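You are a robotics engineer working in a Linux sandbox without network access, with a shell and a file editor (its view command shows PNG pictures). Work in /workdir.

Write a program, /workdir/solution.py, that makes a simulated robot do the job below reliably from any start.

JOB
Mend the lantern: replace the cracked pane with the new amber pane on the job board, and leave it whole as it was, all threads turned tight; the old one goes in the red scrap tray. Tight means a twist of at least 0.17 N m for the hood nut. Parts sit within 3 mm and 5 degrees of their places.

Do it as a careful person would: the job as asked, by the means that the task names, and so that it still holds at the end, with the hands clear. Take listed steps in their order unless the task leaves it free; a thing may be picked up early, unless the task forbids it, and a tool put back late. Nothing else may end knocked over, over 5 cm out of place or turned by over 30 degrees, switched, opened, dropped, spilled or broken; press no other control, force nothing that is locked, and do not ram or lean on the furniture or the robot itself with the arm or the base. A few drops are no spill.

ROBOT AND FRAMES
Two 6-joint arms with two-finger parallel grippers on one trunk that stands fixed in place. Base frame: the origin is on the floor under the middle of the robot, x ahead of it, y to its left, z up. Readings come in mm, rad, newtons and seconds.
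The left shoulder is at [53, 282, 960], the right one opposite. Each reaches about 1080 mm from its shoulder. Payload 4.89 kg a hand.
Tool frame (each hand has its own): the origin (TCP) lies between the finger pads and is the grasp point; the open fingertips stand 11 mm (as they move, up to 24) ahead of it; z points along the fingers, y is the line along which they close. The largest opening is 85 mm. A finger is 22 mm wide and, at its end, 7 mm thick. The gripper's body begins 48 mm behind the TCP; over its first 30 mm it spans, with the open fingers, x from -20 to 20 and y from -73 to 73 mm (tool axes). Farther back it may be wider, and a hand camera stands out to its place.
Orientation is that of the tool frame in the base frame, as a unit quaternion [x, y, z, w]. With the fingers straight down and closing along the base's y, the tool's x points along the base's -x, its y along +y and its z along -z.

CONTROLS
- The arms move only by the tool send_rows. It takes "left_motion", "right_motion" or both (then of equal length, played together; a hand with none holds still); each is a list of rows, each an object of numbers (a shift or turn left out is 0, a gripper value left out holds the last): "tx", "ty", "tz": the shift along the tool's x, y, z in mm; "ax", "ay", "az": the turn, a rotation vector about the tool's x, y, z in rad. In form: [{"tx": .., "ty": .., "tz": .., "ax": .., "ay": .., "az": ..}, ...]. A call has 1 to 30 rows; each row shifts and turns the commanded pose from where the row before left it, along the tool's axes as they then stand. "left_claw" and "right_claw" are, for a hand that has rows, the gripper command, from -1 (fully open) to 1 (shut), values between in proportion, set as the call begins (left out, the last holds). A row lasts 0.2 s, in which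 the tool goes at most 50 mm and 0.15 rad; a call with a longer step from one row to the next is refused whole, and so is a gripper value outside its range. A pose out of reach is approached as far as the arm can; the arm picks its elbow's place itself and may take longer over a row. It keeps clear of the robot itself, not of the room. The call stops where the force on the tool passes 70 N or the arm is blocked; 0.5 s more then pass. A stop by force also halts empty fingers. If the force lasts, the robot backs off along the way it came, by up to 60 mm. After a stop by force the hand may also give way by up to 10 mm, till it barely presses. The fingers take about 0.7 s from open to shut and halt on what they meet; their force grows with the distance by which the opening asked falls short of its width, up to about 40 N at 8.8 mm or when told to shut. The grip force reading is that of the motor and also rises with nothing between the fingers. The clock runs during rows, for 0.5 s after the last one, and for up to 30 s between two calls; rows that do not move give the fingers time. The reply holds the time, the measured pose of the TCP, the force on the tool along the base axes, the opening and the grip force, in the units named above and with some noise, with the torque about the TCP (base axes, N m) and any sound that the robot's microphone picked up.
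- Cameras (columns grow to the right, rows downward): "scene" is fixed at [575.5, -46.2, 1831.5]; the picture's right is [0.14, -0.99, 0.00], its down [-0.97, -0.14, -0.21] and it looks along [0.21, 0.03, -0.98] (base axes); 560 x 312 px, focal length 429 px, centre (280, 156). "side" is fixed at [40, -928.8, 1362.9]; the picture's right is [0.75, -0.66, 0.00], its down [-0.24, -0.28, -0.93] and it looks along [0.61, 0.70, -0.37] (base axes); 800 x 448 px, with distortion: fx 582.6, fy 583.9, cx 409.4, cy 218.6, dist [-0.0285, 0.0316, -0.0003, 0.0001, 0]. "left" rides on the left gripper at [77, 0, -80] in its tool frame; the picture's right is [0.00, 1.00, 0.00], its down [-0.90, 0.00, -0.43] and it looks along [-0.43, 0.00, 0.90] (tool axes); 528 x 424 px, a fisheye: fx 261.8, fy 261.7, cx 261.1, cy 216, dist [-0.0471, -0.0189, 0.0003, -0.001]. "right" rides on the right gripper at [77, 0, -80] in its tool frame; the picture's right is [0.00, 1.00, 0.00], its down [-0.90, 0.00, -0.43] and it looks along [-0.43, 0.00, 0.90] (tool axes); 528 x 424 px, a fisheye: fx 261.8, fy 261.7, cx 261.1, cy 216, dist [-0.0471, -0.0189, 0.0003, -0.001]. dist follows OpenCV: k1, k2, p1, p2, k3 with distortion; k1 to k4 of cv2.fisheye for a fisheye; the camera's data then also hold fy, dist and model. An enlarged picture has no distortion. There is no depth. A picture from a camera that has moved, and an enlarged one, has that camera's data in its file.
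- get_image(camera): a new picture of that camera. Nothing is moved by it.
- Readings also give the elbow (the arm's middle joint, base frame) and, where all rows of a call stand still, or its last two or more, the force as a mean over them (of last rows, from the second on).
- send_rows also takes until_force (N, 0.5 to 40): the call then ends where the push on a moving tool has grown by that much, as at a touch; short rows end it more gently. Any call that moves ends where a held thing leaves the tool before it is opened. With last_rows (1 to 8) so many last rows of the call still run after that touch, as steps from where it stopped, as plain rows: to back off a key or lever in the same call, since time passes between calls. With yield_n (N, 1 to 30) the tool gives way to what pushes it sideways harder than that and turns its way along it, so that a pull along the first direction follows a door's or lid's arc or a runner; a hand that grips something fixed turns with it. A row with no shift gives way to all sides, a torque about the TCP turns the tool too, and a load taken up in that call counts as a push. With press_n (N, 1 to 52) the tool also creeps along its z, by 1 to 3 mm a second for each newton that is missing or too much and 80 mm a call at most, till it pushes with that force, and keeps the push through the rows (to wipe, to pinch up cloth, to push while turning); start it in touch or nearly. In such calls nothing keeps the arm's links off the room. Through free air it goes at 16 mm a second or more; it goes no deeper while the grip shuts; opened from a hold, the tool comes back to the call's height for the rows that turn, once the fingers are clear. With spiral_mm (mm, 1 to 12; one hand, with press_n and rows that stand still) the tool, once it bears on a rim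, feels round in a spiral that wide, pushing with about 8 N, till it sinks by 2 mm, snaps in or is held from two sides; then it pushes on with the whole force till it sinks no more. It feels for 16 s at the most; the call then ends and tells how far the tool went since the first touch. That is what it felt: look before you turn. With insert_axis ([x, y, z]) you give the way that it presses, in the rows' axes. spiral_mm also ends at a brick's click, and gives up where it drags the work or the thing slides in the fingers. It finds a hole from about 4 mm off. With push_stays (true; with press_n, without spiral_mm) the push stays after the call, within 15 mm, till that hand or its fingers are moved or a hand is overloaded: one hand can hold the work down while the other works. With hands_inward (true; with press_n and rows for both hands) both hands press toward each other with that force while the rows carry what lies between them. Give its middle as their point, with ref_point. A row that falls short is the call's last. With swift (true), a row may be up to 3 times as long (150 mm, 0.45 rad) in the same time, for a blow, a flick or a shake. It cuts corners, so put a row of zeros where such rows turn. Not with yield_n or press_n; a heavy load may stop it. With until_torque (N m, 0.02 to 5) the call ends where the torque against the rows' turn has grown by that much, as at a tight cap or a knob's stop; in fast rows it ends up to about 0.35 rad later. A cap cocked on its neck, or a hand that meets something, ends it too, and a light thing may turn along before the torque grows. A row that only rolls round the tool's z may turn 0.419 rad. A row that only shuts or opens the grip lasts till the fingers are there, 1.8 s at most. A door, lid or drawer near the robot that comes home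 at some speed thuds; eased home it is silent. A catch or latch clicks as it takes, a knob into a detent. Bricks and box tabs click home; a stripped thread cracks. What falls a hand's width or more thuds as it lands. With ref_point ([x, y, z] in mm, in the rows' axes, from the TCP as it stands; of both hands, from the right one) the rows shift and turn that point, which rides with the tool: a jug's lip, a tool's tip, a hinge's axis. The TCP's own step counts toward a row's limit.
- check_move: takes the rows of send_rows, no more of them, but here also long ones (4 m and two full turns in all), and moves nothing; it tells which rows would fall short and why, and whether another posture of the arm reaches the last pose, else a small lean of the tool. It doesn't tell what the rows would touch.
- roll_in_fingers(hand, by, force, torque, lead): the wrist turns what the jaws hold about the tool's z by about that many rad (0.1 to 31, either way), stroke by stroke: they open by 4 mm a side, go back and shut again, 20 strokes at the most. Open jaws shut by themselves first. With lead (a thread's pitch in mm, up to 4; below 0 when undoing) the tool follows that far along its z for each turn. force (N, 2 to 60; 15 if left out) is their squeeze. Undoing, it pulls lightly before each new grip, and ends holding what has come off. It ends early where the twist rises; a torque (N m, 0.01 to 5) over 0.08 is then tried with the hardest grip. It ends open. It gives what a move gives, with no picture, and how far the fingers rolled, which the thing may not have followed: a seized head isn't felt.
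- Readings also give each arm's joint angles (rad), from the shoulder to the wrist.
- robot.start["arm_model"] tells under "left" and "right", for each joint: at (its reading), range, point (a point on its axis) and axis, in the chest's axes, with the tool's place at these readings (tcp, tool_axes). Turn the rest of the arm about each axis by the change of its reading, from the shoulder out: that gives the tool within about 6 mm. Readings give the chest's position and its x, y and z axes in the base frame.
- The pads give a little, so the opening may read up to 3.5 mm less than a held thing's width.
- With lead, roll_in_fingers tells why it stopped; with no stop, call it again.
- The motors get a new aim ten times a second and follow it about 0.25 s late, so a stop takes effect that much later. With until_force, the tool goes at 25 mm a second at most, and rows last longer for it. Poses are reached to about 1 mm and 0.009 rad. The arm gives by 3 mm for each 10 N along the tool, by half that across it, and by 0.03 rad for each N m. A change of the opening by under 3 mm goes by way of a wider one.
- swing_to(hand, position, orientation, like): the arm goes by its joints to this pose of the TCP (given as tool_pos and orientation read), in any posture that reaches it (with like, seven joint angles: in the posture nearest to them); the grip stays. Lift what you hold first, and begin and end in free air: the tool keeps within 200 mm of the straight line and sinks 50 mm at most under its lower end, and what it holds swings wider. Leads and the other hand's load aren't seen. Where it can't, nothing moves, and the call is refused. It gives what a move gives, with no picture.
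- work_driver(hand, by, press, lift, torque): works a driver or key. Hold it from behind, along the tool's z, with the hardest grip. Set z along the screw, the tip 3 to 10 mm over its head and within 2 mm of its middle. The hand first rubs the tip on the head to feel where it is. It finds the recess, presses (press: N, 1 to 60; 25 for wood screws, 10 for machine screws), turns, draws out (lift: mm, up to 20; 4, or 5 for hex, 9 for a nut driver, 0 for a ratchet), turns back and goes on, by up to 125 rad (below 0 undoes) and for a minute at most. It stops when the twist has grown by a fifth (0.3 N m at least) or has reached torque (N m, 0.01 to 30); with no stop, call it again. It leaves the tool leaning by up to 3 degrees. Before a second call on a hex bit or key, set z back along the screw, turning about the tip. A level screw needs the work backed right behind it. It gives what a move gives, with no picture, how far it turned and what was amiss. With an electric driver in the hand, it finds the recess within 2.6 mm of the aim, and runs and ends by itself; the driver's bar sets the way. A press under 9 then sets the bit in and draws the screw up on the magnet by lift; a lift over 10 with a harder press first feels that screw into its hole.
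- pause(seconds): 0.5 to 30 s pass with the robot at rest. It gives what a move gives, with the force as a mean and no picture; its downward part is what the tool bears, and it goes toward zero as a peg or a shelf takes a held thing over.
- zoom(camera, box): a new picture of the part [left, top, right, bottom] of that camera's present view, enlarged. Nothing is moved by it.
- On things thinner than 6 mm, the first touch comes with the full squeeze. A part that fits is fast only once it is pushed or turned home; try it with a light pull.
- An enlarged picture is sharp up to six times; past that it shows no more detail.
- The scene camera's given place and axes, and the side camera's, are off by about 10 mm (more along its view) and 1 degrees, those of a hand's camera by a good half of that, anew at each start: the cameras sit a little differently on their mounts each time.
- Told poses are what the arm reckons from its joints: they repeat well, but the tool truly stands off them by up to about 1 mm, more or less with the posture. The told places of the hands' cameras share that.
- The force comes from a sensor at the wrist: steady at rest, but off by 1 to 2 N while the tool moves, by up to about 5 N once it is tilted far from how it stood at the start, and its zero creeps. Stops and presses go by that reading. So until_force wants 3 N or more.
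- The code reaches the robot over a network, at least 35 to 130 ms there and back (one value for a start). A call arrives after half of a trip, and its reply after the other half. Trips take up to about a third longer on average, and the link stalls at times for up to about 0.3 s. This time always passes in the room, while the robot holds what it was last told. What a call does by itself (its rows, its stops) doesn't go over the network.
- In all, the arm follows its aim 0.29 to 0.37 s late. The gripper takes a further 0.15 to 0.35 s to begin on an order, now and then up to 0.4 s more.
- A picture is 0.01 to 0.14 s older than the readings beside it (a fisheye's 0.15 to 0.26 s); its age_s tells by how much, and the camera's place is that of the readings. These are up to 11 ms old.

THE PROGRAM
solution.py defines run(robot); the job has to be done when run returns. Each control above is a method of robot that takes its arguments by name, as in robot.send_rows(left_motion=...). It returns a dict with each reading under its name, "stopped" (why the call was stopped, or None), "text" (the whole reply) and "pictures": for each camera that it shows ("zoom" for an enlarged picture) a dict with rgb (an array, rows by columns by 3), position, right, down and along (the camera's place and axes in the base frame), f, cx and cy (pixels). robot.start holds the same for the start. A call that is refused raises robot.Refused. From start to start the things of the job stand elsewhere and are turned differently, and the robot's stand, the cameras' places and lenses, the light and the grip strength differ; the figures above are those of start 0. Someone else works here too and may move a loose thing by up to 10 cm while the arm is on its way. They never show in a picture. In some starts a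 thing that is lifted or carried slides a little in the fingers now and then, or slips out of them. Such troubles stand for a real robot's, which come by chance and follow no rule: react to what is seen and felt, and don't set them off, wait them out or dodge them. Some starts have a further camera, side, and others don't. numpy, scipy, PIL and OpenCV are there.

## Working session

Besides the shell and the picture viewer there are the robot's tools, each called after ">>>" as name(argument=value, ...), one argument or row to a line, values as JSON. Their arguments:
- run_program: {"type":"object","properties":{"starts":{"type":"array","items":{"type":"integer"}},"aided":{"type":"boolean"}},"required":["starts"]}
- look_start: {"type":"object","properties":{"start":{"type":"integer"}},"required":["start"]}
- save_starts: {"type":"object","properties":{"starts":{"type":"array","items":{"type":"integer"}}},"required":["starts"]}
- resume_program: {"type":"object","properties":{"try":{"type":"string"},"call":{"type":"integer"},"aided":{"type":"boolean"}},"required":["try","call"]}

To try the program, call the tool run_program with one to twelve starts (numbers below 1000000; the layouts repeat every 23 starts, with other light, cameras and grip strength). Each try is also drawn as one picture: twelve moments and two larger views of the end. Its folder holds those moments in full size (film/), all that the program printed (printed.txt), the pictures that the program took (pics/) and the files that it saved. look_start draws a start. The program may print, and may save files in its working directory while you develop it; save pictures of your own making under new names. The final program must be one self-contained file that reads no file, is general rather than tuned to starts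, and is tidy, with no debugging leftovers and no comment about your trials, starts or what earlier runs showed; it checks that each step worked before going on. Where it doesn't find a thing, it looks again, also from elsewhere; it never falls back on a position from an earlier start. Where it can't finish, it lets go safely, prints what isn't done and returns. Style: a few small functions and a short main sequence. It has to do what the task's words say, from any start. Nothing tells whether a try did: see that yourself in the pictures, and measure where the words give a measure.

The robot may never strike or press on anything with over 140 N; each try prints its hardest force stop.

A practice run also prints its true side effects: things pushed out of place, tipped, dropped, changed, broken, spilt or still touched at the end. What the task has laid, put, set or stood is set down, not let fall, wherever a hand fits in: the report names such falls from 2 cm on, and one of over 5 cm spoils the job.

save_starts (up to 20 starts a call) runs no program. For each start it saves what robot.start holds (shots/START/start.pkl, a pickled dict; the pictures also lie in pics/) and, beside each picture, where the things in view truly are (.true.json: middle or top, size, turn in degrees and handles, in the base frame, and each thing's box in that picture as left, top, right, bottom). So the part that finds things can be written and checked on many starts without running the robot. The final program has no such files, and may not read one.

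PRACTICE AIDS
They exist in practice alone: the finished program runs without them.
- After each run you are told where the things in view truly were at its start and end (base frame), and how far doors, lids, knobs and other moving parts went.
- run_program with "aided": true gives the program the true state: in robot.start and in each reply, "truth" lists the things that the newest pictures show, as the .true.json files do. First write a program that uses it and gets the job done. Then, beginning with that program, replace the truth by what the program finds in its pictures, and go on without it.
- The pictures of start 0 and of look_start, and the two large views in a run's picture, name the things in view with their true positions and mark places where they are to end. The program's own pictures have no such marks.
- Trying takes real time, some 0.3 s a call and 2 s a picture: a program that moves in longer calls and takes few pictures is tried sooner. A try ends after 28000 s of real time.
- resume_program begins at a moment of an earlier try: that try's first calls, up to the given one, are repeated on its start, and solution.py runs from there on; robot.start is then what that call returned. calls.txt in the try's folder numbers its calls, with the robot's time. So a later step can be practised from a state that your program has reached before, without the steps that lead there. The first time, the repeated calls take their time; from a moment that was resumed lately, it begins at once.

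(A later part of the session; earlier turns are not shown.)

```bash
cd /workdir; cut -c1-220 runs/018_start1/log.txt | head -150
```

```text
    r t=2.1 n=7 [540.3, -339.9, 1078.0] F [0.0, 0.0, -0.5] Tz 0.0 op 85.2  
    l t=4.5 n=9 [720.0, 60.0, 1108.1] F [0.1, 0.1, 1.0] Tz 0.0 op 85.2 {'t_claw': -1.0} 
  (hunt #1 0.72 0.72 0.48 0.48
  identify lantern True #2 0.76 0.60 0.24 0.20 [829.2  -4.7 740.    0.    0.    0. ] -> [818.3  -0.7 759.4  -0.    0.   -0.6] 
  hunt lantern True #2 0.76 0.60 0.24 0.20
    l t=24.0 n=5 [713.4, 60.1, 1112.1] F [0.5, 0.3, 0.8] Tz 0.01 op 85.2 {'t_claw': -1.0} 
    l t=26.2 n=7 [733.7, 29.4, 1027.2] F [0.1, 0.0, 1.3] Tz 0.0 op 85.2 {'t_claw': -1.0} 
    l t=29.9 n=14 [733.6, 29.4, 1027.5] F [-0.1, -0.1, 0.2] Tz 0.0 op 85.2 {'t_claw': -1.0} 
    l t=35.8 n=25 [733.3, 29.9, 1027.5] F [0.1, 0.1, 1.3] Tz 0.01 op 85.2 {'t_claw': -1.0} 
  calibrated left [-3.5  3.4  4.2 -0.4  0.6 -0.7] [825.3   0.1 759.4  -0.    0.    0.3] err [0.3 0.1 4.4] tyaw -90.0 tilt 0
    l t=40.5 n=14 [775.3, 50.4, 987.6] F [0.1, 0.2, 0.9] Tz 0.0 op 0.0 {'t_claw': 1.0} 
    l t=46.5 n=30 [775.3, 50.4, 938.6] F [-0.1, -0.1, 1.8] Tz 0.0 op 0.0 {'_force': 3.0} ['stopped in row 27 (left hand): the force on the tool changed by as much as was asked; the commanded pose now l']
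    l t=47.7 n=3 [775.0, 50.7, 978.6] F [-0.2, 0.1, 1.1] Tz 0.01 op 0.0  
  board 755.1086685904855
    l t=49.8 n=7 [665.2, -1.2, 1002.5] F [0.1, 0.1, 1.1] Tz -0.01 op 85.2 {'t_claw': -1.0} 
  (hunt #7 0.29 0.00 0.00 0.00
  identify new pane False #8 0.29 0.26 0.26 0.00 [789.   29.8 755.1   0.    0.  -42. ] -> None 
  hunt new pane False #8 0.29 0.26 0.26 0.00
    l t=55.1 n=10 [794.3, 220.0, 1004.0] F [0.0, 0.1, 0.4] Tz 0.01 op 85.2 {'t_claw': -1.0} 
  (hunt #9 0.59 0.23 0.18 0.07
  identify new pane True #10 0.67 0.57 0.55 [868.1 201.  755.1   0.    0.   -6. ] -> [867.4 200.6 755.1  -0.    0.   -3.7] err [2.4 0.6 0.6] tyaw -90.0 tilt 0
  hunt new pane True #10 0.67 0.57 0.55
    l t=60.7 n=11 [537.8, 338.0, 1077.8] F [0.1, -0.1, 0.6] Tz 0.0 op 85.2  
    r t=63.8 n=12 [720.3, -59.3, 1108.0] F [0.3, 0.4, -0.8] Tz 0.01 op 85.2 {'t_claw': -1.0} 
    r t=66.0 n=7 [740.4, -29.7, 1023.5] F [-0.1, -0.2, -0.1] Tz 0.0 op 85.2 {'t_claw': -1.0} 
    r t=69.7 n=14 [740.7, -29.8, 1023.6] F [0.2, -1.1, -0.3] Tz 0.01 op 85.2 {'t_claw': -1.0} 
    r t=75.6 n=25 [740.6, -29.6, 1023.5] F [0.2, 0.6, 0.0] Tz -0.01 op 85.2 {'t_claw': -1.0} 
  calibrated right [-0.   4.3 -9.3  0.2  1.1  0.4] [825.3  -0.8 755.1  -0.    0.   -0.4] err [ 0.3 -0.7  0.1] tyaw -90.0 tilt 0
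    r t=79.2 n=14 [539.8, -339.4, 1077.9] F [-0.2, 0.2, 0.2] Tz 0.01 op 85.2  
    l t=82.5 n=13 [702.0, -0.9, 985.7] F [-1.0, 1.9, 2.2] Tz -0.09 op 85.2 {'t_claw': -1.0} 
    l t=84.5 n=4 [701.6, -0.8, 961.2] F [-0.7, 0.2, 2.5] Tz 0.04 op 85.2 {'_force': 8.0} 
  crack True
    l t=86.9 n=8 [664.9, -1.5, 1002.5] F [0.4, -0.1, 0.7] Tz -0.02 op 85.2 {'t_claw': -1.0} 
  (hunt #16 0.40 0.16 0.11 0.10
  identify scrap tray False #17 0.38 0.33 0.31 0.29 [ 843.7 -285.8  755.1    0.     0.     0. ] -> None 
  hunt scrap tray False #17 0.38 0.33 0.31 0.29
    l t=93.3 n=13 [537.9, 338.5, 1078.1] F [0.3, 0.1, 1.0] Tz 0.0 op 85.2  
    r t=96.2 n=11 [795.6, -220.1, 1003.0] F [0.0, 0.3, -0.5] Tz -0.01 op 85.2 {'t_claw': -1.0} 
  (hunt #18 0.60 0.22 0.10 0.09
  identify scrap tray True #19 0.43 0.37 0.34 0.32 [ 843.  -289.4  755.1    0.     0.     0. ] -> [ 845.9 -288.7  725.3   -0.     0.1   -0.2] err [ 1.   1.3 -3.7] tyaw -90.0 tilt None
  hunt scrap tray True #19 0.43 0.37 0.34 0.32
== park far nut
    r t=101.9 n=9 [795.6, 0.0, 1002.8] F [0.1, -0.4, 0.2] Tz 0.01 op 85.2 {'t_claw': -1.0} 
  (hunt #19 0.43 0.37 0.34 0.32
  identify lantern False #20 0.69 0.69 0.36 0.34 [825.3  -0.8 755.1  -0.    0.   -0.4] -> [825.3  -0.8 755.1  -0.    0.   -0.4] 
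    r t=104.7 n=7 [665.2, -0.7, 1003.3] F [0.5, 0.1, 0.1] Tz 0.0 op 85.2 {'t_claw': -1.0} 
  (hunt #21 0.64 0.23 0.23 0.15
  identify lantern False #22 0.59 0.59 0.32 0.32 [827.6  -0.4 755.1   0.    0.    0. ] -> [825.3  -0.8 755.1  -0.    0.   -0.4] 
  (hunt #22 0.59 0.59 0.32 0.32
  identify lantern False #23 0.17 0.17 0.16 0.15 [ 677.6 -170.4  755.1    0.     0.     0. ] -> [825.3  -0.8 755.1  -0.    0.   -0.4] 
  (hunt #23 0.17 0.17 0.16 0.15
  identify lantern False #24 0.18 0.16 0.15 0.08 [677.6 174.6 755.1   0.    0.  -90. ] -> [825.3  -0.8 755.1  -0.    0.   -0.4] 
  hunt lantern False #24 0.18 0.16 0.15 0.08
    r t=113.5 n=13 [539.9, -339.5, 1077.7] F [0.1, 0.7, -0.4] Tz 0.01 op 85.2  
    l t=116.4 n=11 [793.9, 219.3, 1003.8] F [0.2, 0.3, 0.9] Tz -0.01 op 85.2 {'t_claw': -1.0} 
  (hunt #25 0.65 0.22 0.13 0.09
  identify lantern False #26 0.60 0.59 0.40 0.24 [827.7   0.  755.1   0.    0.    0. ] -> [825.3  -0.8 755.1  -0.    0.   -0.4] 
  (hunt #26 0.60 0.59 0.40 0.24
  identify lantern False #27 0.21 0.20 0.19 0.19 [832.7 -70.  755.1   0.    0.    6. ] -> [825.3  -0.8 755.1  -0.    0.   -0.4] 
  hunt lantern False #27 0.21 0.20 0.19 0.19
    l t=124.1 n=11 [537.8, 338.3, 1077.6] F [0.3, 0.0, 1.4] Tz -0.01 op 85.2  
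    r t=127.0 n=11 [795.3, -220.2, 1003.0] F [0.5, 0.5, 0.5] Tz 0.0 op 85.2 {'t_claw': -1.0} 
  (hunt #28 0.65 0.18 0.14 0.12
  identify lantern True #29 0.60 0.60 0.41 0.23 [827.9   0.1 755.1   0.    0.    0. ] -> [827.2   2.  747.3   0.   -0.1  -0.8] 
  hunt lantern True #29 0.60 0.60 0.41 0.23
  sight far nut False #30 0.00 [876.3 -48.8 893.3   0.   -0.1  -0.8] err [ 1.3  1.2 -7.7] tyaw -90.0 tilt 0
    r t=133.3 n=8 [845.0, -48.4, 1003.1] F [0.3, 0.1, 0.1] Tz 0.0 op 85.2 {'t_claw': -1.0} 
  (hunt #30 0.00
  identify far nut True #31 0.68 0.67 0.43 0.40 [876.3 -48.8 893.3   0.   -0.1  -0.8] -> [878.7 -50.8 896.1  -0.    0.    0. ] err [ 3.7 -0.8 -4.9] tyaw -90.0 tilt 0
    r t=135.8 n=7 [742.5, -127.8, 1002.9] F [0.1, 0.0, -0.7] Tz 0.0 op 85.2 {'t_claw': -1.0} 
  spot far nut 32 [-115. -130.    0.]
  stroke right 24 65
    r t=138.8 n=8 [875.3, -51.9, 977.3] F [-0.2, -0.5, -1.0] Tz 0.0 op 40.0 {'t_claw': 0.05} 
    r t=140.1 n=3 [876.3, -52.0, 976.3] F [0.1, 0.1, -1.4] Tz 0.0 op 40.0 {'_force': 8.0} 
  sight far nut True #33 0.77 [878.1 -48.7 896.1   0.   -0.   24.3] err [ 3.1  1.3 -4.9] tyaw -90.0 tilt 0
    r t=141.5 n=3 [875.9, -49.6, 944.3] F [0.2, 0.0, 0.1] Tz 0.01 op 40.0  
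    r t=142.8 n=3 [874.1, -51.0, 944.1] F [0.7, -0.4, -0.7] Tz 0.01 op 40.0  
    r t=144.8 n=5 [874.2, -50.8, 925.0] F [0.2, -0.1, 0.5] Tz 0.02 op 40.0 {'_force': 4.0} ['stopped in row 5 (right hand): the force on the tool changed by as much as was asked; the commanded pose now l']
TROUBLE the fingers bumped into something at the far nut
    r t=146.2 n=2 [874.2, -50.8, 925.0] F [-0.3, -0.1, 0.3] Tz 0.02 op 52.0 {'t_claw': -0.22} 
    r t=149.0 n=5 [874.0, -50.9, 976.9] F [-0.2, -0.6, -0.8] Tz 0.02 op 52.0 {'_force': 15.0} 
    r t=151.9 n=8 [846.3, -48.7, 1002.9] F [0.2, -0.2, -0.6] Tz 0.01 op 85.2 {'t_claw': -1.0} 
  (hunt #33 0.77
  identify far nut True #34 0.67 0.65 0.44 0.43 [878.1 -48.7 896.1   0.   -0.   24.3] -> [877.1 -50.5 898.   -0.    0.   -0. ] err [ 2.1 -0.5 -3. ] tyaw -90.0 tilt 0
    r t=154.4 n=7 [741.4, -128.9, 1002.7] F [0.5, -0.2, -0.9] Tz 0.0 op 85.2 {'t_claw': -1.0} 
  spot far nut 35 [-115. -130.    0.]
  stroke right 24 65
    r t=157.7 n=8 [872.9, -52.0, 977.9] F [-0.1, -0.1, -0.2] Tz 0.01 op 40.0 {'t_claw': 0.05} 
  sight far nut True #36 0.82 [876.8 -49.6 898.   -0.    0.   24.3] err [ 1.8  0.4 -3. ] tyaw -90.0 tilt 0
    r t=159.1 n=3 [873.3, -51.1, 945.4] F [0.4, 0.0, -0.6] Tz 0.01 op 40.0  
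    r t=160.3 n=3 [873.2, -51.1, 946.6] F [-0.2, 0.3, -0.3] Tz 0.0 op 40.0  
    r t=162.0 n=5 [873.2, -51.2, 925.6] F [-0.4, -0.4, -0.4] Tz 0.02 op 40.0 {'_force': 4.0} 
    r t=164.3 n=6 [873.6, -47.2, 926.0] F [1.2, 0.0, 0.3] Tz -0.01 op 34.0 {'swift': 1.0, 't_claw': 0.2} 
    r t=167.5 n=11 [876.0, -52.6, 926.6] F [-2.4, 2.2, 0.0] Tz -0.01 op 24.5 {'swift': 1.0, 't_claw': 1.0} 
    r t=168.8 n=3 [876.0, -52.7, 926.6] F [-2.4, 2.7, -4.3] Tz 0.0 op 24.5  
    r t=169.7 n=1 [876.0, -52.7, 926.6] F [-2.7, 2.5, -0.5] Tz -0.02 op 24.5  
  pull False
    r t=172.9 n=10 [873.9, -46.7, 926.5] F [-0.5, 0.4, 0.0] Tz 0.01 op 34.5 {'swift': 1.0, 't_claw': 0.2} 
    r t=176.4 n=11 [876.0, -52.7, 926.8] F [1.9, 2.7, -1.1] Tz -0.02 op 24.5 {'swift': 1.0, 't_claw': 1.0} 
    r t=177.6 n=3 [876.1, -52.6, 926.8] F [-3.6, -0.6, -6.0] Tz 0.02 op 24.5  
    r t=178.5 n=1 [876.1, -52.6, 926.8] F [-0.9, 0.5, -0.2] Tz 0.02 op 24.5  
  pull False
    r t=181.4 n=10 [873.7, -46.6, 927.0] F [-0.5, -0.4, 0.1] Tz 0.01 op 34.5 {'swift': 1.0, 't_claw': 0.2} 
    r t=184.8 n=11 [876.5, -52.9, 927.4] F [0.9, -0.2, -0.6] Tz 0.03 op 24.8 {'swift': 1.0, 't_claw': 1.0} 
    r t=186.1 n=3 [876.5, -52.8, 927.4] F [-1.7, -0.8, -9.0] Tz 0.04 op 24.8  
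    r t=187.0 n=1 [876.6, -52.8, 927.4] F [-1.6, -0.7, -1.1] Tz 0.0 op 24.8  
  pull False
    r t=189.9 n=10 [873.8, -46.8, 927.3] F [0.6, 0.2, -0.1] Tz -0.02 op 33.5 {'swift': 1.0, 't_claw': 0.2} 
    r t=193.1 n=11 [876.4, -52.9, 927.7] F [1.6, -0.5, -0.9] Tz 0.04 op 24.5 {'swift': 1.0, 't_claw': 1.0} 
    r t=194.4 n=3 [876.5, -52.9, 927.8] F [-1.2, -1.4, -9.4] Tz 0.03 op 24.5  
    r t=195.3 n=1 [876.5, -52.8, 927.8] F [-1.2, -0.8, -1.5] Tz 0.02 op 24.5  
  pull False
    r t=198.1 n=10 [874.0, -46.7, 927.7] F [0.7, 0.0, -0.3] Tz -0.01 op 34.5 {'swift': 1.0, 't_claw': 0.2} 
    r t=201.6 n=11 [876.6, -53.2, 928.5] F [1.7, 0.2, 0.1] Tz 0.05 op 24.5 {'swift': 1.0, 't_claw': 1.0} 
    r t=202.9 n=3 [876.7, -53.2, 928.5] F [0.5, -0.1, -5.7] Tz 0.05 op 24.5  
    r t=203.8 n=1 [876.7, -53.2, 928.5] F [1.1, -0.1, -0.9] Tz 0.06 op 24.5  
  pull False
    r t=206.8 n=10 [873.5, -47.0, 927.5] F [1.3, 0.3, -0.9] Tz -0.03 op 34.5 {'swift': 1.0, 't_claw': 0.2} 
    r t=210.3 n=11 [876.4, -53.0, 928.2] F [0.5, 0.0, -0.9] Tz -0.02 op 24.8 {'swift': 1.0, 't_claw': 1.0} 
    r t=211.6 n=3 [876.4, -52.9, 928.2] F [-0.6, 0.1, -8.1] Tz 0.04 op 24.8  
    r t=212.4 n=1 [876.4, -52.9, 928.2] F [-0.2, -0.3, -0.1] Tz 0.03 op 24.8  
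  pull False
    r t=215.5 n=10 [873.8, -46.7, 927.8] F [1.0, 0.6, -0.5] Tz -0.03 op 33.5 {'swift': 1.0, 't_claw': 0.2} 
    r t=218.8 n=11 [876.4, -53.5, 928.4] F [1.6, 0.3, -1.0] Tz 0.02 op 24.8 {'swift': 1.0, 't_claw': 1.0} 
    r t=220.0 n=3 [876.4, -53.5, 928.4] F [-0.9, -0.1, -9.4] Tz 0.03 op 24.8  
    r t=220.9 n=1 [876.4, -53.5, 928.4] F [-1.2, -0.3, -1.7] Tz 0.03 op 24.8  
  pull False
    r t=223.8 n=10 [873.6, -46.9, 929.5] F [-0.1, 0.1, -1.2] Tz 0.0 op 34.5 {'swift': 1.0, 't_claw': 0.2} 
    r t=227.1 n=11 [876.5, -53.0, 929.4] F [1.1, -0.2, -0.5] Tz 0.02 op 24.5 {'swift': 1.0, 't_claw': 1.0} 
    r t=228.3 n=3 [876.6, -53.0, 929.4] F [-0.6, -0.7, -6.4] Tz 0.03 op 24.5  
    r t=229.2 n=1 [876.6, -53.0, 929.4] F [-1.0, -0.2, -1.1] Tz 0.01 op 24.5  
  pull False
    r t=232.3 n=10 [873.8, -47.0, 929.7] F [0.6, -0.4, -0.4] Tz 0.0 op 34.5 {'swift': 1.0, 't_claw': 0.2} 
    r t=235.5 n=11 [876.1, -53.0, 929.7] F [0.7, -0.2, -0.8] Tz 0.0 op 24.8 {'swift': 1.0, 't_claw': 1.0} 
    r t=236.8 n=3 [876.2, -52.9, 929.8] F [-0.8, -0.5, -6.1] Tz 0.02 op 24.8  
    r t=237.7 n=1 [876.2, -52.9, 929.8] F [-0.7, -0.6, -1.0] Tz 0.04 op 24.8  
  pull False
    r t=240.7 n=10 [873.6, -46.8, 929.1] F [-0.3, -0.2, 0.2] Tz 0.02 op 33.5 {'swift': 1.0, 't_claw': 0.2} 
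    r t=244.2 n=11 [876.3, -53.1, 929.6] F [1.5, -0.5, -0.5] Tz 0.03 op 24.8 {'swift': 1.0, 't_claw': 1.0} 
    r t=245.5 n=3 [876.4, -53.1, 929.6] F [-1.2, -1.0, -8.4] Tz 0.03 op 24.8  
    r t=246.3 n=1 [876.4, -53.0, 929.6] F [-1.8, -0.6, -0.8] Tz 0.01 op 24.8  
  pull False
    r t=249.4 n=10 [874.2, -46.9, 929.7] F [0.3, 0.1, 0.3] Tz 0.01 op 34.5 {'swift': 1.0, 't_claw': 0.2} 
    r t=252.9 n=11 [876.4, -52.7, 930.0] F [0.4, -0.3, -0.8] Tz 0.01 op 24.5 {'swift': 1.0, 't_claw': 1.0} 
    r t=254.2 n=3 [876.4, -52.7, 930.1] F [-0.5, -0.7, -8.6] Tz 0.02 op 24.5  
    r t=255.0 n=1 [876.4, -52.7, 930.0] F [-1.0, -0.6, -0.6] Tz 0.03 op 24.5  
  pull False
    r t=258.1 n=10 [873.7, -47.0, 929.4] F [0.6, -0.7, 0.1] Tz 0.01 op 34.5 {'swift': 1.0, 't_claw': 0.2} 
    r t=261.6 n=11 [876.2, -53.0, 930.6] F [0.2, 0.0, -0.7] Tz 0.0 op 24.8 {'swift': 1.0, 't_claw': 1.0} 
    r t=262.8 n=3 [876.2, -53.0, 933.6] F [0.3, 0.0, -0.7] Tz 0.03 op 24.8  
```

```bash
cd /workdir; cat ds.py vt.py t9.py ed.py
```

```text
import pickle, numpy as np, cv2
def load(path):
    out=[]
    with open(path if path.endswith('.pkl') else path+'/data.pkl','rb') as f:
        while True:
            try: d=pickle.load(f)
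            except EOFError: break
            d['pic']['rgb']=cv2.imdecode(np.frombuffer(d['pic'].pop('png'),np.uint8),1)
            out.append(d)
    return out
def sheet(items,out,cols=3,scale=1.0):
    ims=[]
    for lab,im in items:
        im=cv2.resize(np.ascontiguousarray(im[...,::-1]),None,fx=scale,fy=scale,interpolation=cv2.INTER_AREA if scale<1 else cv2.INTER_CUBIC)
        cv2.putText(im,str(lab),(4,16),0,0.55,(0,255,0),1,cv2.LINE_AA); ims.append(im)
    h=max(i.shape[0] for i in ims); w=max(i.shape[1] for i in ims)
    rows=(len(ims)+cols-1)//cols
    S=np.zeros((rows*h,cols*w,3),np.uint8)
    for k,im in enumerate(ims): S[k//cols*h:k//cols*h+im.shape[0],k%cols*w:k%cols*w+im.shape[1]]=im
    cv2.imwrite(out,S)
import sys, time, glob, pickle, os
for _f in ('a_geom','b_shapes','c_vision'): exec(open(f'/workdir/src/{_f}.py').read())
from ds import *
np.set_printoptions(suppress=True, precision=2, linewidth=200)
SEAT=np.eye(4); SEAT[:3]=np.column_stack([(0,1,0),(-0.9026,0,-0.4305),(-0.4305,0,0.9026),(77,0,-80)])
def pic(d, cam, cover=None):
    return Picture(d['pic'], d['tool']@cam, gripper(d['opening']).at(d['tool'])+(cover or Shape()))
def draw(p, shape, T, scale=1, reach=0.35):
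    im=cv2.resize(p.lens['rgb'],None,fx=scale,fy=scale,interpolation=cv2.INTER_CUBIC)
    m=p.match(shape.at(T),reach)
    if m:
        for a,w in zip(p.project(m.points),m.weights):
            c=(0,255,0) if w>0.4 else (0,120,255)
            cv2.circle(im,(int(((a.real+0.5)*scale-0.5)*16),int(((a.imag+0.5)*scale-0.5)*16)),14,c,-1,cv2.LINE_AA,4)
    return im
def truths(d,name):
    return [t for t in d['truth'] or [] if t['name']==name]
def tpose(t):
    c=t.get('centre',t.get('top')); z=t['foot_top_z'][0] if 'centre' in t else c[2]-4
    return pose((c[0],c[1],z),(0,0,(t['yaw']+90)*DEG))
def show(T): return np.r_[T[:3,3],rotvec(T)/DEG]
RUNS=sorted(glob.glob('/workdir/runs/01[567]_*'))
def best(c): return max(c,key=lambda r:r[1])
def calib(D,arm,n=3):
    V=[d for d in D if d['tag']=='overview' and d['arm']==arm]+[d for d in D if d['tag']=='calib' and d['arm']==arm][:n]
    F0=lifted(tpose(truths(V[1],'lantern hood')[0]),-142)
    cam=SEAT; pts=np.array([(x,y,146.) for x in(-60,60) for y in (-60,60)])
    G=[F0]
    for d in V:
        p=pic(d,cam); G.append(best(p.fit(CLOSED,c,(10,10,20,.01,.01,.1),reaches=(4,4,3,3,2,2,1.4,1,.7,.5,.35)) for c in p.search(CLOSED,G[-1],(30,30),np.arange(-1,2)*3*DEG,3)[:2])[0])
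    G=G[1:]
    for it in range(2):
        C=[apply(inv(d['tool']@cam)@g,pts) for d,g in zip(V,G)]
        def res(x):
            M=pose(x[:3],x[3:6]/100); T=pose((x[6],x[7],755),(0,0,x[8]/100))
            return np.r_[np.concatenate([(apply(d['tool']@SEAT@M,c)-apply(T,pts)).ravel() for d,c in zip(V,C)]),x[:3]/50,x[3:6]/5]
        r=least_squares(res,[0,0,0,0,0,0,*F0[:2,3],0]); x=r.x
        cam=SEAT@pose(x[:3],x[3:6]/100); F=pose((x[6],x[7],755),(0,0,x[8]/100))
        G=[pic(d,cam).fit(CLOSED,F,(3,3,5,.01,.01,.03),pose(apply(F,(0,0,146))),reaches=(1.4,1,.7,.5,.35,.35))[0] for d in V]
    return cam,F
def cams(run,D):
    f=run+'/cams.pkl'
    if not os.path.exists(f): pickle.dump({a:calib(D,a) for a in('left','right')},open(f,'wb'))
    return pickle.load(open(f,'rb'))
from vt import *
for _f in ('d_arm','e_bench','f_job'): exec(open(f'/workdir/src/{_f}.py').read())
class R: start=pickle.load(open('shots/0/start.pkl','rb'))
def rep(b,p,goals,lab=''):
    t=time.time(); r=b.plan(p,p.pose,goals)
    print('  ',lab,p.name,r and (r[0].name,*[(round(yaw_of(T@r[1])/DEG),round(np.arccos(min(1,-(T@r[1])[2,2]))/DEG)) for T in (r.start,r.goal)],apply(r[1],(0,0,18)).round(0)),f'{time.time()-t:.1f}s'); return r
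def bench(y):
    b=Bench(R); b.board=755; F=pose((825,y,755)); b.put(b.lantern,F); b.put(b.tray,F@pose((20,-290,0))); b.put(b.new,F@pose((40,200,0))); return b,F
if __name__=='__main__':
  for y in (0,100):
    print(y); b,F=bench(y)
    for n in b.nuts:
        s=stroke_at(b,n.pose[:3,3]); print('  ',s.arm.name,s.yaw/DEG,s.half/DEG); b.mounted.remove(n); b.put(n,F@pose((*n.parking[:2],0)))
    for p in (b.hood,b.keeper):
        r=rep(b,p,[F@pose((*p.parking[:2],0))@T for T in spins(4)]); b.mounted.remove(p); b.put(p,r.goal)
    r=rep(b,b.old,[b.tray.pose@T@pose((-75,0,5))@pitch(30*DEG) for T in spins(4)[1::2]]); print(show(r.goal)); b.mounted.remove(b.old); b.put(b.old,r.goal@pitch(60*DEG))
    for p in (b.new,b.keeper,b.hood):
        rep(b,p,[F@p.seat]); b.mounted.append(p); b.put(p,F@p.seat)
    for n in b.nuts:
        s=stroke_at(b,(F@n.seat)[:3,3]); e=b.easiest(s.arm,n,[n.pose],s.grip); print('  ',e[0],yaw_of(e[2])/DEG)
    n=b.nuts[0]; spot=F@pose((-140,10,0))
    for at in ((-140,10),(-82,0),(-90,80),(0,85),(20,-90),(100,100)):
      for k,rest in enumerate(n.rests):
        b.put(n,F@pose((*at,0),(0,0,0.5))@rest)
        choices=[]
        for g in n.rests: choices.append([G for T in spins(4) for G in [spot@T@g] if not choices or b.plan(n,G,choices[-1])])
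        for j,goals in enumerate(choices):
            if b.plan(n,n.pose,goals): rep(b,n,goals,f'{at} {k}->{j} {[len(c) for c in choices]}'); break
        else: print('  ',at,k,'none')
      if y: break
def sub(f,*pairs):
    p=f'/workdir/src/{f}.py'; s=open(p).read()
    for a,b in zip(pairs[::2],pairs[1::2]):
        assert s.count(a)==1,(f,a,s.count(a)); s=s.replace(a,b)
    open(p,'w').write(s)
def redef(f,name,new):
    """replace a function or method by name"""
    import re
    p=f'/workdir/src/{f}.py'; L=open(p).read().split('\n')
    i=[k for k,l in enumerate(L) if re.match(rf'\s*def {name}\(',l)]; assert len(i)==1,(name,i); i=i[0]
    ind=len(L[i])-len(L[i].lstrip()); j=i+1
    while j<len(L) and (not L[j].strip() or len(L[j])-len(L[j].lstrip())>ind): j+=1
    k=j
    while not L[k-1].strip(): k-=1
    L[i:(k if new else j)]=new.strip('\n').split('\n') if new else []
    open(p,'w').write('\n'.join(L))
```

```bash
cd /workdir; grep -v '^    [lr] ' runs/018_start1/log.txt | grep -v '(hunt' | cut -c1-200 | sed -n '38,140p'
```

```text
  pull False
  pull False
  pull False
  pull False
  pull False
  pull False
  pull False
  pull False
  pull False
  pull True
  identify far nut True #37 0.93 0.88 0.50 0.40 [ 712.2 -128.   747.3    0.     0.    13.3] -> [ 713.9 -127.5  747.5   -0.     0.     0. ] err [ 1.9 -0.5 -7.5] tyaw -49.0 tilt 0
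== park near nut
  identify lantern False #38 0.71 0.70 0.36 0.34 [827.2   2.  747.3   0.   -0.1  -0.8] -> [827.2   2.  747.3   0.   -0.1  -0.8] 
  identify lantern False #40 0.58 0.57 0.39 0.37 [825.   -3.8 755.1   0.    0.    0. ] -> [827.2   2.  747.3   0.   -0.1  -0.8] 
  identify lantern False #41 0.19 0.19 0.19 0.18 [ 675.  -173.8  755.1    0.     0.   -90. ] -> [827.2   2.  747.3   0.   -0.1  -0.8] 
  identify lantern False #42 0.22 0.22 0.20 [680.  176.2 755.1   0.    0.  -90. ] -> [827.2   2.  747.3   0.   -0.1  -0.8] 
  identify lantern False #43 0.19 0.19 0.19 0.18 [680.  146.2 755.1   0.    0.  -90. ] -> [827.2   2.  747.3   0.   -0.1  -0.8] 
  hunt lantern False #43 0.19 0.19 0.19 0.18
  identify lantern True #45 0.60 0.59 0.42 0.34 [825.1  -3.9 755.1   0.    0.    0. ] -> [828.8   1.7 747.3   0.   -0.1  -0.1] 
  hunt lantern True #45 0.60 0.59 0.42 0.34
  sight near nut False #46 0.19 [778.6  51.7 893.2   0.   -0.1  -0.1] err [ 3.6  2.7 -7.8] tyaw -89.0 tilt 0
  identify near nut True #47 0.87 0.83 0.50 0.48 [778.6  51.7 893.2   0.   -0.1  -0.1] -> [778.6  49.  895.4  -0.    0.    0. ] err [ 3.6  0.  -5.6] tyaw -89.0 tilt 0
  spot near nut 48 [-130.   30.    0.]
  stroke left -18 150
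  sight near nut True #49 0.81 [778.4  48.3 895.4  -0.   -0.  -17.8] err [ 3.4 -0.7 -5.6] tyaw -89.0 tilt 0
TROUBLE the fingers bumped into something at the near nut
  identify near nut True #50 0.89 0.85 0.56 0.56 [778.4  48.3 895.4  -0.   -0.  -17.8] -> [778.8  49.5 896.4   0.    0.    0. ] err [ 3.8  0.5 -4.6] tyaw -89.0 tilt 0
  spot near nut 51 [-130.   30.    0.]
  stroke left -18 150
  sight near nut True #52 0.83 [778.2  48.5 896.4  -0.   -0.  -17.7] err [ 3.2 -0.5 -4.6] tyaw -89.0 tilt 0
  pull False
  pull False
  pull False
  pull False
  pull True
  identify near nut True #53 0.96 0.87 0.49 0.48 [698.8  31.7 747.3   0.    0.  -21. ] -> [701.   30.6 749.9  -0.    0.    0. ] err [ 1.   0.6 -5.1] tyaw 174.0 tilt 0
== park hood
  identify lantern False #54 0.69 0.69 0.41 0.40 [828.8   1.7 747.3   0.   -0.1  -0.1] -> [828.8   1.7 747.3   0.   -0.1  -0.1] 
  identify lantern False #56 0.60 0.59 0.37 0.37 [827.5  -2.8 755.1   0.    0.    0. ] -> [828.8   1.7 747.3   0.   -0.1  -0.1] 
  identify lantern False #57 0.21 0.21 0.19 0.19 [ 682.5 -162.8  755.1    0.     0.   -90. ] -> [828.8   1.7 747.3   0.   -0.1  -0.1] 
  identify lantern False #58 0.29 0.29 0.25 0.23 [677.5 162.2 755.1   0.    0.    0. ] -> [828.8   1.7 747.3   0.   -0.1  -0.1] 
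  hunt lantern False #58 0.29 0.29 0.25 0.23
  identify lantern True #60 0.56 0.55 0.45 0.32 [831.6   0.7 755.1   0.    0.    0. ] -> [830.1   1.5 747.3   0.1   0.   -0.5] 
  hunt lantern True #60 0.56 0.55 0.45 0.32
  sight hood False #61 0.29 [830.3   1.2 889.3   0.1   0.   -0.5] err [ 2.3  2.2 -7.8] tyaw -90.0 tilt 0
  identify hood True #62 0.67 0.66 0.11 0.11 [830.3   1.2 889.3   0.1   0.   -0.5] -> [827.9  -0.9 897.2   0.1  -0.   -0.6] err [-0.1  0.1  0.1] tyaw -90.0 tilt 0
  spot hood 63 [-118.  315.    0.]
  plan hood ('left', (-1, 10), (0, 10), array([712.1, 316.5, 747.3,   0. ,   0. , 180. ]))
  sight hood True #64 0.73 [ 827.6   -1.   897.3    0.1    0.1 -179.9] err [-0.4 -0.   0.3] tyaw -90.0 tilt 0
  identify hood True #65 0.83 0.83 0.83 0.57 [712.1 316.5 747.3   0.    0.  180. ] -> [ 711.   317.   755.1    0.    -0.  -180. ] err [-0.  -0.   0.1] tyaw -90.0 tilt 0
== park keeper
  identify lantern False #66 0.70 0.70 0.34 0.30 [830.1   1.5 747.3   0.1   0.   -0.5] -> [830.1   1.5 747.3   0.1   0.   -0.5] 
  identify lantern False #68 0.59 0.58 0.30 0.29 [825.3  -2.4 755.1   0.    0.  -90. ] -> [830.1   1.5 747.3   0.1   0.   -0.5] 
  identify lantern False #69 0.20 0.18 0.14 0.13 [675.3 172.6 755.1   0.    0.  -90. ] -> [830.1   1.5 747.3   0.1   0.   -0.5] 
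  hunt lantern False #69 0.20 0.18 0.14 0.13
  identify lantern False #71 0.66 0.66 0.37 0.26 [827.4  -4.1 755.1   0.    0.    0. ] -> [830.1   1.5 747.3   0.1   0.   -0.5] 
  identify lantern False #72 0.24 0.23 0.23 0.20 [727.4 -14.1 755.1   0.    0.  -90. ] -> [830.1   1.5 747.3   0.1   0.   -0.5] 
  identify lantern False #73 0.23 0.20 0.17 [727.4   0.9 755.1   0.    0.  -90. ] -> [830.1   1.5 747.3   0.1   0.   -0.5] 
  hunt lantern False #73 0.23 0.20 0.17
  identify lantern True #75 0.64 0.64 0.43 0.36 [830.   -2.7 755.1   0.    0.    0. ] -> [829.   -1.  747.2  -0.   -0.1   0.9] 
  hunt lantern True #75 0.64 0.64 0.43 0.36
  sight keeper False #76 0.31 [828.7  -0.9 879.2  -0.   -0.1   0.9] err [ 0.7  0.1 -7.8] tyaw -90.0 tilt 0
  identify keeper True #77 0.73 0.72 0.42 0.42 [828.7  -0.9 879.2  -0.   -0.1   0.9] -> [827.4  -1.8 887.5  -0.1  -0.    0.3] err [-0.6 -0.8  0.5] tyaw -90.0 tilt 0
  spot keeper 78 [-118.  150.    0.]
  plan keeper None
  plan keeper None
TROUBLE no hand can get at the keeper
  identify keeper True #79 0.73 0.73 0.18 0.16 [827.4  -1.8 887.5  -0.1  -0.    0.3] -> [828.   -1.5 888.2  -0.1   0.    0.3] err [-0.  -0.4  1.2] tyaw -90.0 tilt 0
  spot keeper 80 [-118.  150.    0.]
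  plan keeper None
  plan keeper None
TROUBLE no hand can get at the keeper
  identify keeper True #81 0.72 0.72 0.45 0.45 [828.   -1.5 888.2  -0.1   0.    0.3] -> [827.2  -1.2 887.5  -0.1   0.1   0.3] err [-0.8 -0.2  0.5] tyaw -90.0 tilt 0
  spot keeper 82 [-118.  150.    0.]
  plan keeper None
  plan keeper None
TROUBLE no hand can get at the keeper
  identify keeper True #83 0.72 0.72 0.43 0.41 [827.2  -1.2 887.5  -0.1   0.1   0.3] -> [827.6  -0.9 887.6  -0.1   0.1   0.3] err [-0.4  0.1  0.6] tyaw -90.0 tilt 0
  spot keeper 84 [-118.  150.    0.]
  plan keeper None
  plan keeper None
TROUBLE no hand can get at the keeper
  identify keeper True #85 0.74 0.74 0.47 0.46 [827.6  -0.9 887.6  -0.1   0.1   0.3] -> [827.3  -1.3 888.   -0.1   0.1   0.4] err [-0.7 -0.3  1. ] tyaw -90.0 tilt 0
  spot keeper 86 [-118.  150.    0.]
  plan keeper None
  plan keeper None
TROUBLE no hand can get at the keeper
  identify keeper True #87 0.72 0.72 0.43 0.41 [827.3  -1.3 888.   -0.1   0.1   0.4] -> [827.2  -1.3 887.6  -0.1   0.1   0.4] err [-0.8 -0.3  0.6] tyaw -90.0 tilt 0
  spot keeper 88 [-118.  150.    0.]
  plan keeper None
  plan keeper None
TROUBLE no hand can get at the keeper
  identify keeper True #89 0.73 0.72 0.45 0.43 [827.2  -1.3 887.6  -0.1   0.1   0.4] -> [827.5  -1.3 887.6  -0.1   0.1   0.4] err [-0.5 -0.3  0.6] tyaw -90.0 tilt 0
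  spot keeper 90 [-118.  150.    0.]
  plan keeper None
  plan keeper None
TROUBLE no hand can get at the keeper
  identify keeper True #91 0.73 0.72 [827.5  -1.3 887.6  -0.1   0.1   0.4] -> [827.3  -1.6 887.7  -0.1   0.2   0.3] err [-0.7 -0.6  0.7] tyaw -90.0 tilt 0
  spot keeper 92 [-118.  150.    0.]
  plan keeper None
  plan keeper None
TROUBLE no hand can get at the keeper
  identify keeper True #93 0.71 0.71 0.44 0.41 [827.3  -1.6 887.7  -0.1   0.2   0.3] -> [827.3  -1.4 887.7  -0.1   0.2   0.3] err [-0.6 -0.4  0.7] tyaw -90.0 tilt 0
```

```bash
cd /workdir; for s in 3 7 17; do echo == $s; grep -v '^    [lr] ' runs/018_start$s/log.txt | grep -v '(hunt' | cut -c1-200 | head -18; done; grep -B12 -A3 'forearm' runs/018_start17/log.txt | cut -c1-220 | head -70
```

```text
== 3
  identify lantern True #2 0.79 0.74 0.13 0.12 [824.1  49.4 740.    0.    0.    0. ] -> [822.3  51.3 746.   -0.    0.2  -0.2] 
  hunt lantern True #2 0.79 0.74 0.13 0.12
  calibrated left [-2.8 -3.   2.1 -0.7  0.1  0. ] [823.9  48.9 746.   -0.    0.2  -0.1] err [-0.7 -0.9 -9.1] tyaw -90.0 tilt 0
  board 755.1119047288603
  hunt new pane False #7 0.00 0.00 0.00 0.00
  identify new pane True #9 0.78 0.59 0.59 [866.  249.7 755.1   0.    0.    0. ] -> [866.1 249.7 755.1  -0.    0.   -3.2] err [ 1.1 -0.3  0.6] tyaw -90.0 tilt 0
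  hunt new pane True #9 0.78 0.59 0.59
  calibrated right [-10.4   5.3   5.8   0.7   0.5  -0.5] [824.5  50.9 755.1  -0.    0.2   0.5] err [-0.1  1.   0. ] tyaw -90.0 tilt 0
  crack True
  identify scrap tray False #16 0.36 0.34 0.34 0.32 [ 841.8 -239.   755.1    0.     0.     0. ] -> None 
  hunt scrap tray False #16 0.36 0.34 0.34 0.32
  identify scrap tray True #18 0.39 0.37 0.34 0.34 [ 845.1 -238.8  755.1    0.     0.     0. ] -> [ 846.8 -240.4  725.2    0.     0.     0.3] err [ 1.8 -0.4 -3.8] tyaw -90.0 tilt None
  hunt scrap tray True #18 0.39 0.37 0.34 0.34
== park far nut
  identify lantern False #19 0.65 0.59 0.33 0.27 [824.5  50.9 755.1  -0.    0.2   0.5] -> [824.5  50.9 755.1  -0.    0.2   0.5] 
  identify lantern False #21 0.60 0.58 0.34 0.34 [824.8  50.8 755.1   0.    0.    0. ] -> [824.5  50.9 755.1  -0.    0.2   0.5] 
  identify lantern False #22 0.18 0.18 0.18 0.18 [679.8 210.8 755.1   0.    0.    0. ] -> [824.5  50.9 755.1  -0.    0.2   0.5] 
  identify lantern False #23 0.21 0.17 0.16 0.16 [ 679.8 -119.2  755.1    0.     0.   -90. ] -> [824.5  50.9 755.1  -0.    0.2   0.5] 
== 7
  identify lantern True #2 0.72 0.70 0.22 0.21 [819.2 -50.1 770.    0.    0.    0. ] -> [824.8 -55.  761.6   0.1  -0.1  -0.4] 
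  hunt lantern True #2 0.72 0.70 0.22 0.21
  calibrated left [ 3.9  1.6 -0.5  0.4 -0.  -0.7] [825.6 -50.2 761.6   0.1  -0.1   0.3] err [ 0.4 -0.3  6.5] tyaw -90.0 tilt 0
  board 755.7340598739011
  hunt new pane False #7 0.00 0.00 0.00 0.00
  identify new pane True #9 0.54 0.54 0.52 [866.3 148.3 755.7   0.    0.    0. ] -> [868.4 150.4 755.7  -0.   -0.   -5.6] err [3.4 0.4 1.2] tyaw -90.0 tilt 0
  hunt new pane True #9 0.54 0.54 0.52
  calibrated right [ 0.9 -3.1 -2.   0.2 -0.7 -0.1] [825.  -50.  755.7   0.1  -0.1  -0. ] err [-0.3 -0.1  0.6] tyaw -90.0 tilt 0
  crack True
  identify scrap tray True #16 0.44 0.39 0.37 0.35 [ 839.6 -337.4  755.7    0.     0.     0. ] -> [ 843.9 -342.5  725.8   -0.1    0.    -0.3] err [-1.1 -2.5 -3.2] tyaw -90.0 tilt None
  hunt scrap tray True #16 0.44 0.39 0.37 0.35
== park far nut
  identify lantern False #17 0.65 0.65 0.31 0.23 [825.  -50.  755.7   0.1  -0.1  -0. ] -> [825.  -50.  755.7   0.1  -0.1  -0. ] 
  identify lantern False #19 0.59 0.58 0.28 [823.7 -48.1 755.7   0.    0.    0. ] -> [825.  -50.  755.7   0.1  -0.1  -0. ] 
  identify lantern False #20 0.17 0.16 0.16 0.14 [673.7 121.9 755.7   0.    0.    0. ] -> [825.  -50.  755.7   0.1  -0.1  -0. ] 
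  identify lantern False #21 0.20 0.19 0.18 0.18 [ 673.7 -208.1  755.7    0.     0.   -90. ] -> [825.  -50.  755.7   0.1  -0.1  -0. ] 
  hunt lantern False #21 0.20 0.19 0.18 0.18
  identify lantern False #23 0.57 0.56 0.39 0.24 [825.5 -52.4 755.7   0.    0.    0. ] -> [825.  -50.  755.7   0.1  -0.1  -0. ] 
== 17
  identify lantern True #2 0.79 0.78 0.24 0.21 [819.5  94.6 770.    0.    0.    0. ] -> [825.9  97.3 761.7  -0.1  -0.   -0. ] 
  hunt lantern True #2 0.79 0.78 0.24 0.21
  calibrated left [ 0.3 -1.   0.5 -0.   0.3 -0.1] [825.3 100.  761.7  -0.1  -0.    0.1] err [0.3 0.2 6.7] tyaw -90.0 tilt 0
  board 755.1718207210921
  hunt new pane False #7 0.14 0.14 0.10 0.00
  identify new pane True #9 0.71 0.70 0.50 [863.5 300.2 755.2   0.    0.    0. ] -> [869.8 301.  755.2  -0.   -0.1  -1.8] err [4.7 1.  0.7] tyaw -90.0 tilt 0
  hunt new pane True #9 0.71 0.70 0.50
  calibrated right [ 0.8  5.3 -1.2  0.5 -0.1 -0.6] [825.1  99.7 755.2  -0.1  -0.   -0.2] err [ 0.1 -0.2  0.1] tyaw -90.0 tilt 0
  crack True
  identify scrap tray True #16 0.38 0.37 0.34 0.31 [ 843.6 -185.   755.2    0.     0.     0. ] -> [ 844.  -193.4  725.2    0.     0.1   -0.3] err [-0.9 -3.4 -3.8] tyaw -90.0 tilt None
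  hunt scrap tray True #16 0.38 0.37 0.34 0.31
== park far nut
  identify lantern False #17 0.69 0.69 0.34 0.27 [825.1  99.7 755.2  -0.1  -0.   -0.2] -> [825.1  99.7 755.2  -0.1  -0.   -0.2] 
  identify lantern False #19 0.58 0.58 0.31 0.30 [822.5 100.2 755.2   0.    0.    0. ] -> [825.1  99.7 755.2  -0.1  -0.   -0.2] 
  identify lantern False #20 0.21 0.20 0.19 0.18 [677.5 -59.8 755.2   0.    0.  -90. ] -> [825.1  99.7 755.2  -0.1  -0.   -0.2] 
  hunt lantern False #20 0.21 0.20 0.19 0.18
  identify lantern False #22 0.63 0.58 0.34 0.21 [823.2 100.1 755.2   0.    0.    0. ] -> [825.1  99.7 755.2  -0.1  -0.   -0.2] 
  identify lantern False #23 0.28 0.28 0.26 0.23 [828.2  75.1 755.2   0.    0.  -90. ] -> [825.1  99.7 755.2  -0.1  -0.   -0.2] 
  (hunt #109 0.43
  identify hood False #110 0.06 0.05 0.05 0.05 [709.9 456.  889.2  -0.   -0.    0.2] -> [709.9 456.  889.2  -0.   -0.    0.2] 
    l t=567.3 n=7 [550.4, 456.3, 1003.5] F [-0.4, -0.3, 0.0] Tz -0.02 op 85.1 {'t_claw': -1.0} 
  (hunt #111 0.37 0.36 0.31 0.31
  identify hood False #112 0.32 0.19 [658.9 641.7 755.2   0.    0.    0. ] -> [709.9 456.  889.2  -0.   -0.    0.2] 
  (hunt #112 0.32 0.19
  identify hood False #113 0.48 0.38 [693.9 451.7 755.2   0.    0.    0. ] -> [709.9 456.  889.2  -0.   -0.    0.2] 
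  (hunt #113 0.48 0.38
  identify hood False #114 0.22 0.21 0.20 0.20 [693.9 156.7 755.2   0.    0.  -90. ] -> [709.9 456.  889.2  -0.   -0.    0.2] 
  (hunt #114 0.22 0.21 0.20 0.20
  identify hood False #115 0.18 0.17 0.17 0.16 [693.9 221.7 755.2   0.    0.    0. ] -> [709.9 456.  889.2  -0.   -0.    0.2] 
  hunt hood False #115 0.18 0.17 0.17 0.16
    l t=576.1 n=10 [655.4, 618.9, 1003.0] F [-0.3, 0.0, -0.2] Tz -0.05 op 85.1 {'t_claw': -1.0} ['the left forearm leant on something, up to 94 N', 'hardest press of base, trunk or arm so far: 40 N', 'stops so far: 1', '
TROUBLE the left arm was stopped: stopped in row 9 (left hand): the arm was blocked (forearm on something outside); the commanded pose is now the measured one
    l t=577.1 n=2 [655.3, 618.8, 1003.1] F [0.1, 0.2, -0.2] Tz -0.02 op 85.1 {'t_claw': -1.0} ['hardest press of base, trunk or arm so far: 40 N', 'stops so far: 1']
    l t=578.0 n=1 [655.3, 618.8, 1003.1] F [0.0, 0.2, -0.4] Tz -0.02 op 85.1 {'_force': 15.0} ['hardest press of base, trunk or arm so far: 40 N', 'stops so far: 1']
    l t=580.2 n=8 [679.7, 455.5, 1003.3] F [0.2, 0.2, 0.2] Tz -0.04 op 85.1 {'t_claw': -1.0} ['hardest press of base, trunk or arm so far: 40 N', 'stops so far: 1']
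--
  identify hood False #121 0.34 0.31 0.25 0.22 [623.3 426.  895.2   0.    0.    0. ] -> [709.9 456.  889.2  -0.   -0.    0.2] 
  hunt hood False #121 0.34 0.31 0.25 0.22
    l t=591.1 n=10 [680.1, 235.6, 1002.4] F [-0.5, -0.2, -0.5] Tz -0.02 op 85.1 {'t_claw': -1.0} ['hardest press of base, trunk or arm so far: 40 N', 'stops so far: 1']
  (hunt #122 0.54 0.45 0.41 0.39
  identify hood False #123 0.43 0.43 0.37 0.31 [828.7  96.  755.2   0.    0.  -90. ] -> [709.9 456.  889.2  -0.   -0.    0.2] 
  (hunt #123 0.43 0.43 0.37 0.31
  identify hood False #124 0.40 0.32 0.32 0.23 [683.7 126.  895.2   0.    0.    0. ] -> [709.9 456.  889.2  -0.   -0.    0.2] 
  (hunt #124 0.40 0.32 0.32 0.23
  identify hood False #125 0.37 0.37 0.33 0.33 [683.7 261.  895.2   0.    0.    0. ] -> [709.9 456.  889.2  -0.   -0.    0.2] 
  (hunt #125 0.37 0.37 0.33 0.33
  identify hood False #126 0.39 0.29 0.28 0.24 [828.7  76.  755.2   0.    0.   -6. ] -> [709.9 456.  889.2  -0.   -0.    0.2] 
  hunt hood False #126 0.39 0.29 0.28 0.24
    l t=600.1 n=14 [681.1, 627.5, 1005.4] F [-0.1, -2.6, 2.2] Tz -0.02 op 85.1 {'t_claw': -1.0} ['the left forearm leant on something, up to 58 N', 'hardest press of base, trunk or arm so far: 40 N', 'stops so far: 2', '
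TROUBLE the left arm was stopped: stopped in row 13 (left hand): the arm was blocked (forearm on something outside); the commanded pose is now the measured one
    l t=601.2 n=2 [680.6, 627.5, 1004.8] F [-0.1, 0.3, 0.0] Tz -0.03 op 85.1 {'t_claw': -1.0} ['the left forearm leant on something, up to 19 N', 'hardest press of base, trunk or arm so far: 40 N', 'stops so far: 2']
    l t=602.0 n=1 [680.6, 627.5, 1004.8] F [0.0, 0.2, 0.0] Tz -0.03 op 85.1 {'_force': 15.0} ['the left forearm leant on something, up to 19 N', 'hardest press of base, trunk or arm so far: 40 N', 'stops so far: 2']
    l t=604.2 n=8 [679.6, 456.9, 1001.3] F [0.7, 0.3, 0.4] Tz -0.03 op 85.1 {'t_claw': -1.0} ['the left forearm leant on something, up to 19 N', 'hardest press of base, trunk or arm so far: 40 N', 'stops so far: 2']
  (hunt #126 0.39 0.29 0.28 0.24
  identify hood False #127 0.06 0.05 0.04 0.03 [709.9 456.  889.2  -0.   -0.    0.2] -> [709.9 456.  889.2  -0.   -0.    0.2] 
    l t=606.5 n=7 [549.7, 457.1, 1001.8] F [0.2, -0.3, 0.0] Tz -0.03 op 85.1 {'t_claw': -1.0} ['hardest press of base, trunk or arm so far: 40 N', 'stops so far: 2']
--
== park keeper
    l t=614.0 n=7 [679.8, 456.8, 1000.6] F [-0.2, 0.1, -0.2] Tz -0.03 op 85.1 {'t_claw': -1.0} ['hardest press of base, trunk or arm so far: 40 N', 'stops so far: 2']
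  (hunt #131 0.49 0.47 0.38 0.13
  identify lantern False #132 0.12 0.11 0.10 0.07 [710.  455.9 747.2  -0.   -0.    0.2] -> [710.  455.9 747.2  -0.   -0.    0.2] 
    l t=616.5 n=7 [549.6, 457.0, 1002.0] F [-0.2, -0.3, 0.1] Tz -0.01 op 85.1 {'t_claw': -1.0} ['hardest press of base, trunk or arm so far: 40 N', 'stops so far: 2']
  (hunt #133 0.23 0.23 0.21 0.01
  identify lantern False #134 0.20 0.19 0.19 0.18 [498.4 257.6 755.2   0.    0.  -90. ] -> [710.  455.9 747.2  -0.   -0.    0.2] 
  (hunt #134 0.20 0.19 0.19 0.18
  identify lantern False #135 0.17 0.16 0.13 0.10 [498.4 222.6 755.2   0.    0.  -90. ] -> [710.  455.9 747.2  -0.   -0.    0.2] 
  (hunt #135 0.17 0.16 0.13 0.10
  identify lantern False #136 0.20 0.18 0.18 0.17 [498.4 192.6 755.2   0.    0.  -90. ] -> [710.  455.9 747.2  -0.   -0.    0.2] 
  hunt lantern False #136 0.20 0.18 0.18 0.17
    l t=623.2 n=10 [654.4, 631.1, 1001.4] F [0.0, 0.0, -0.8] Tz -0.02 op 85.1 {'t_claw': -1.0} ['the left forearm leant on something, up to 69 N', 'hardest press of base, trunk or arm so far: 40 N', 'stops so far: 3', 's
TROUBLE the left arm was stopped: stopped in row 9 (left hand): the arm was blocked; the commanded pose is now the measured one
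    l t=624.3 n=2 [654.4, 631.2, 1001.0] F [-0.1, -0.5, 0.3] Tz -0.03 op 85.1 {'t_claw': -1.0} ['the left forearm leant on something, up to 10 N', 'hardest press of base, trunk or arm so far: 40 N', 'stops so far: 3']
    l t=625.1 n=1 [654.4, 631.2, 1001.0] F [-0.1, -0.3, 0.1] Tz -0.02 op 85.1 {'_force': 15.0} ['the left forearm leant on something, up to 6 N', 'hardest press of base, trunk or arm so far: 40 N', 'stops so far: 3']
    l t=627.3 n=8 [679.3, 455.7, 1003.4] F [-0.5, -0.8, 0.2] Tz -0.03 op 85.1 {'t_claw': -1.0} ['the left forearm leant on something, up to 6 N', 'hardest press of base, trunk or arm so far: 40 N', 'stops so far: 3']
  (hunt #136 0.20 0.18 0.18 0.17
  identify lantern False #137 0.12 0.11 0.10 0.07 [710.  455.9 747.2  -0.   -0.    0.2] -> [710.  455.9 747.2  -0.   -0.    0.2] 
    l t=629.9 n=7 [549.1, 456.5, 1003.3] F [-0.3, -0.6, -0.5] Tz -0.02 op 85.1 {'t_claw': -1.0} ['hardest press of base, trunk or arm so far: 40 N', 'stops so far: 3']
```

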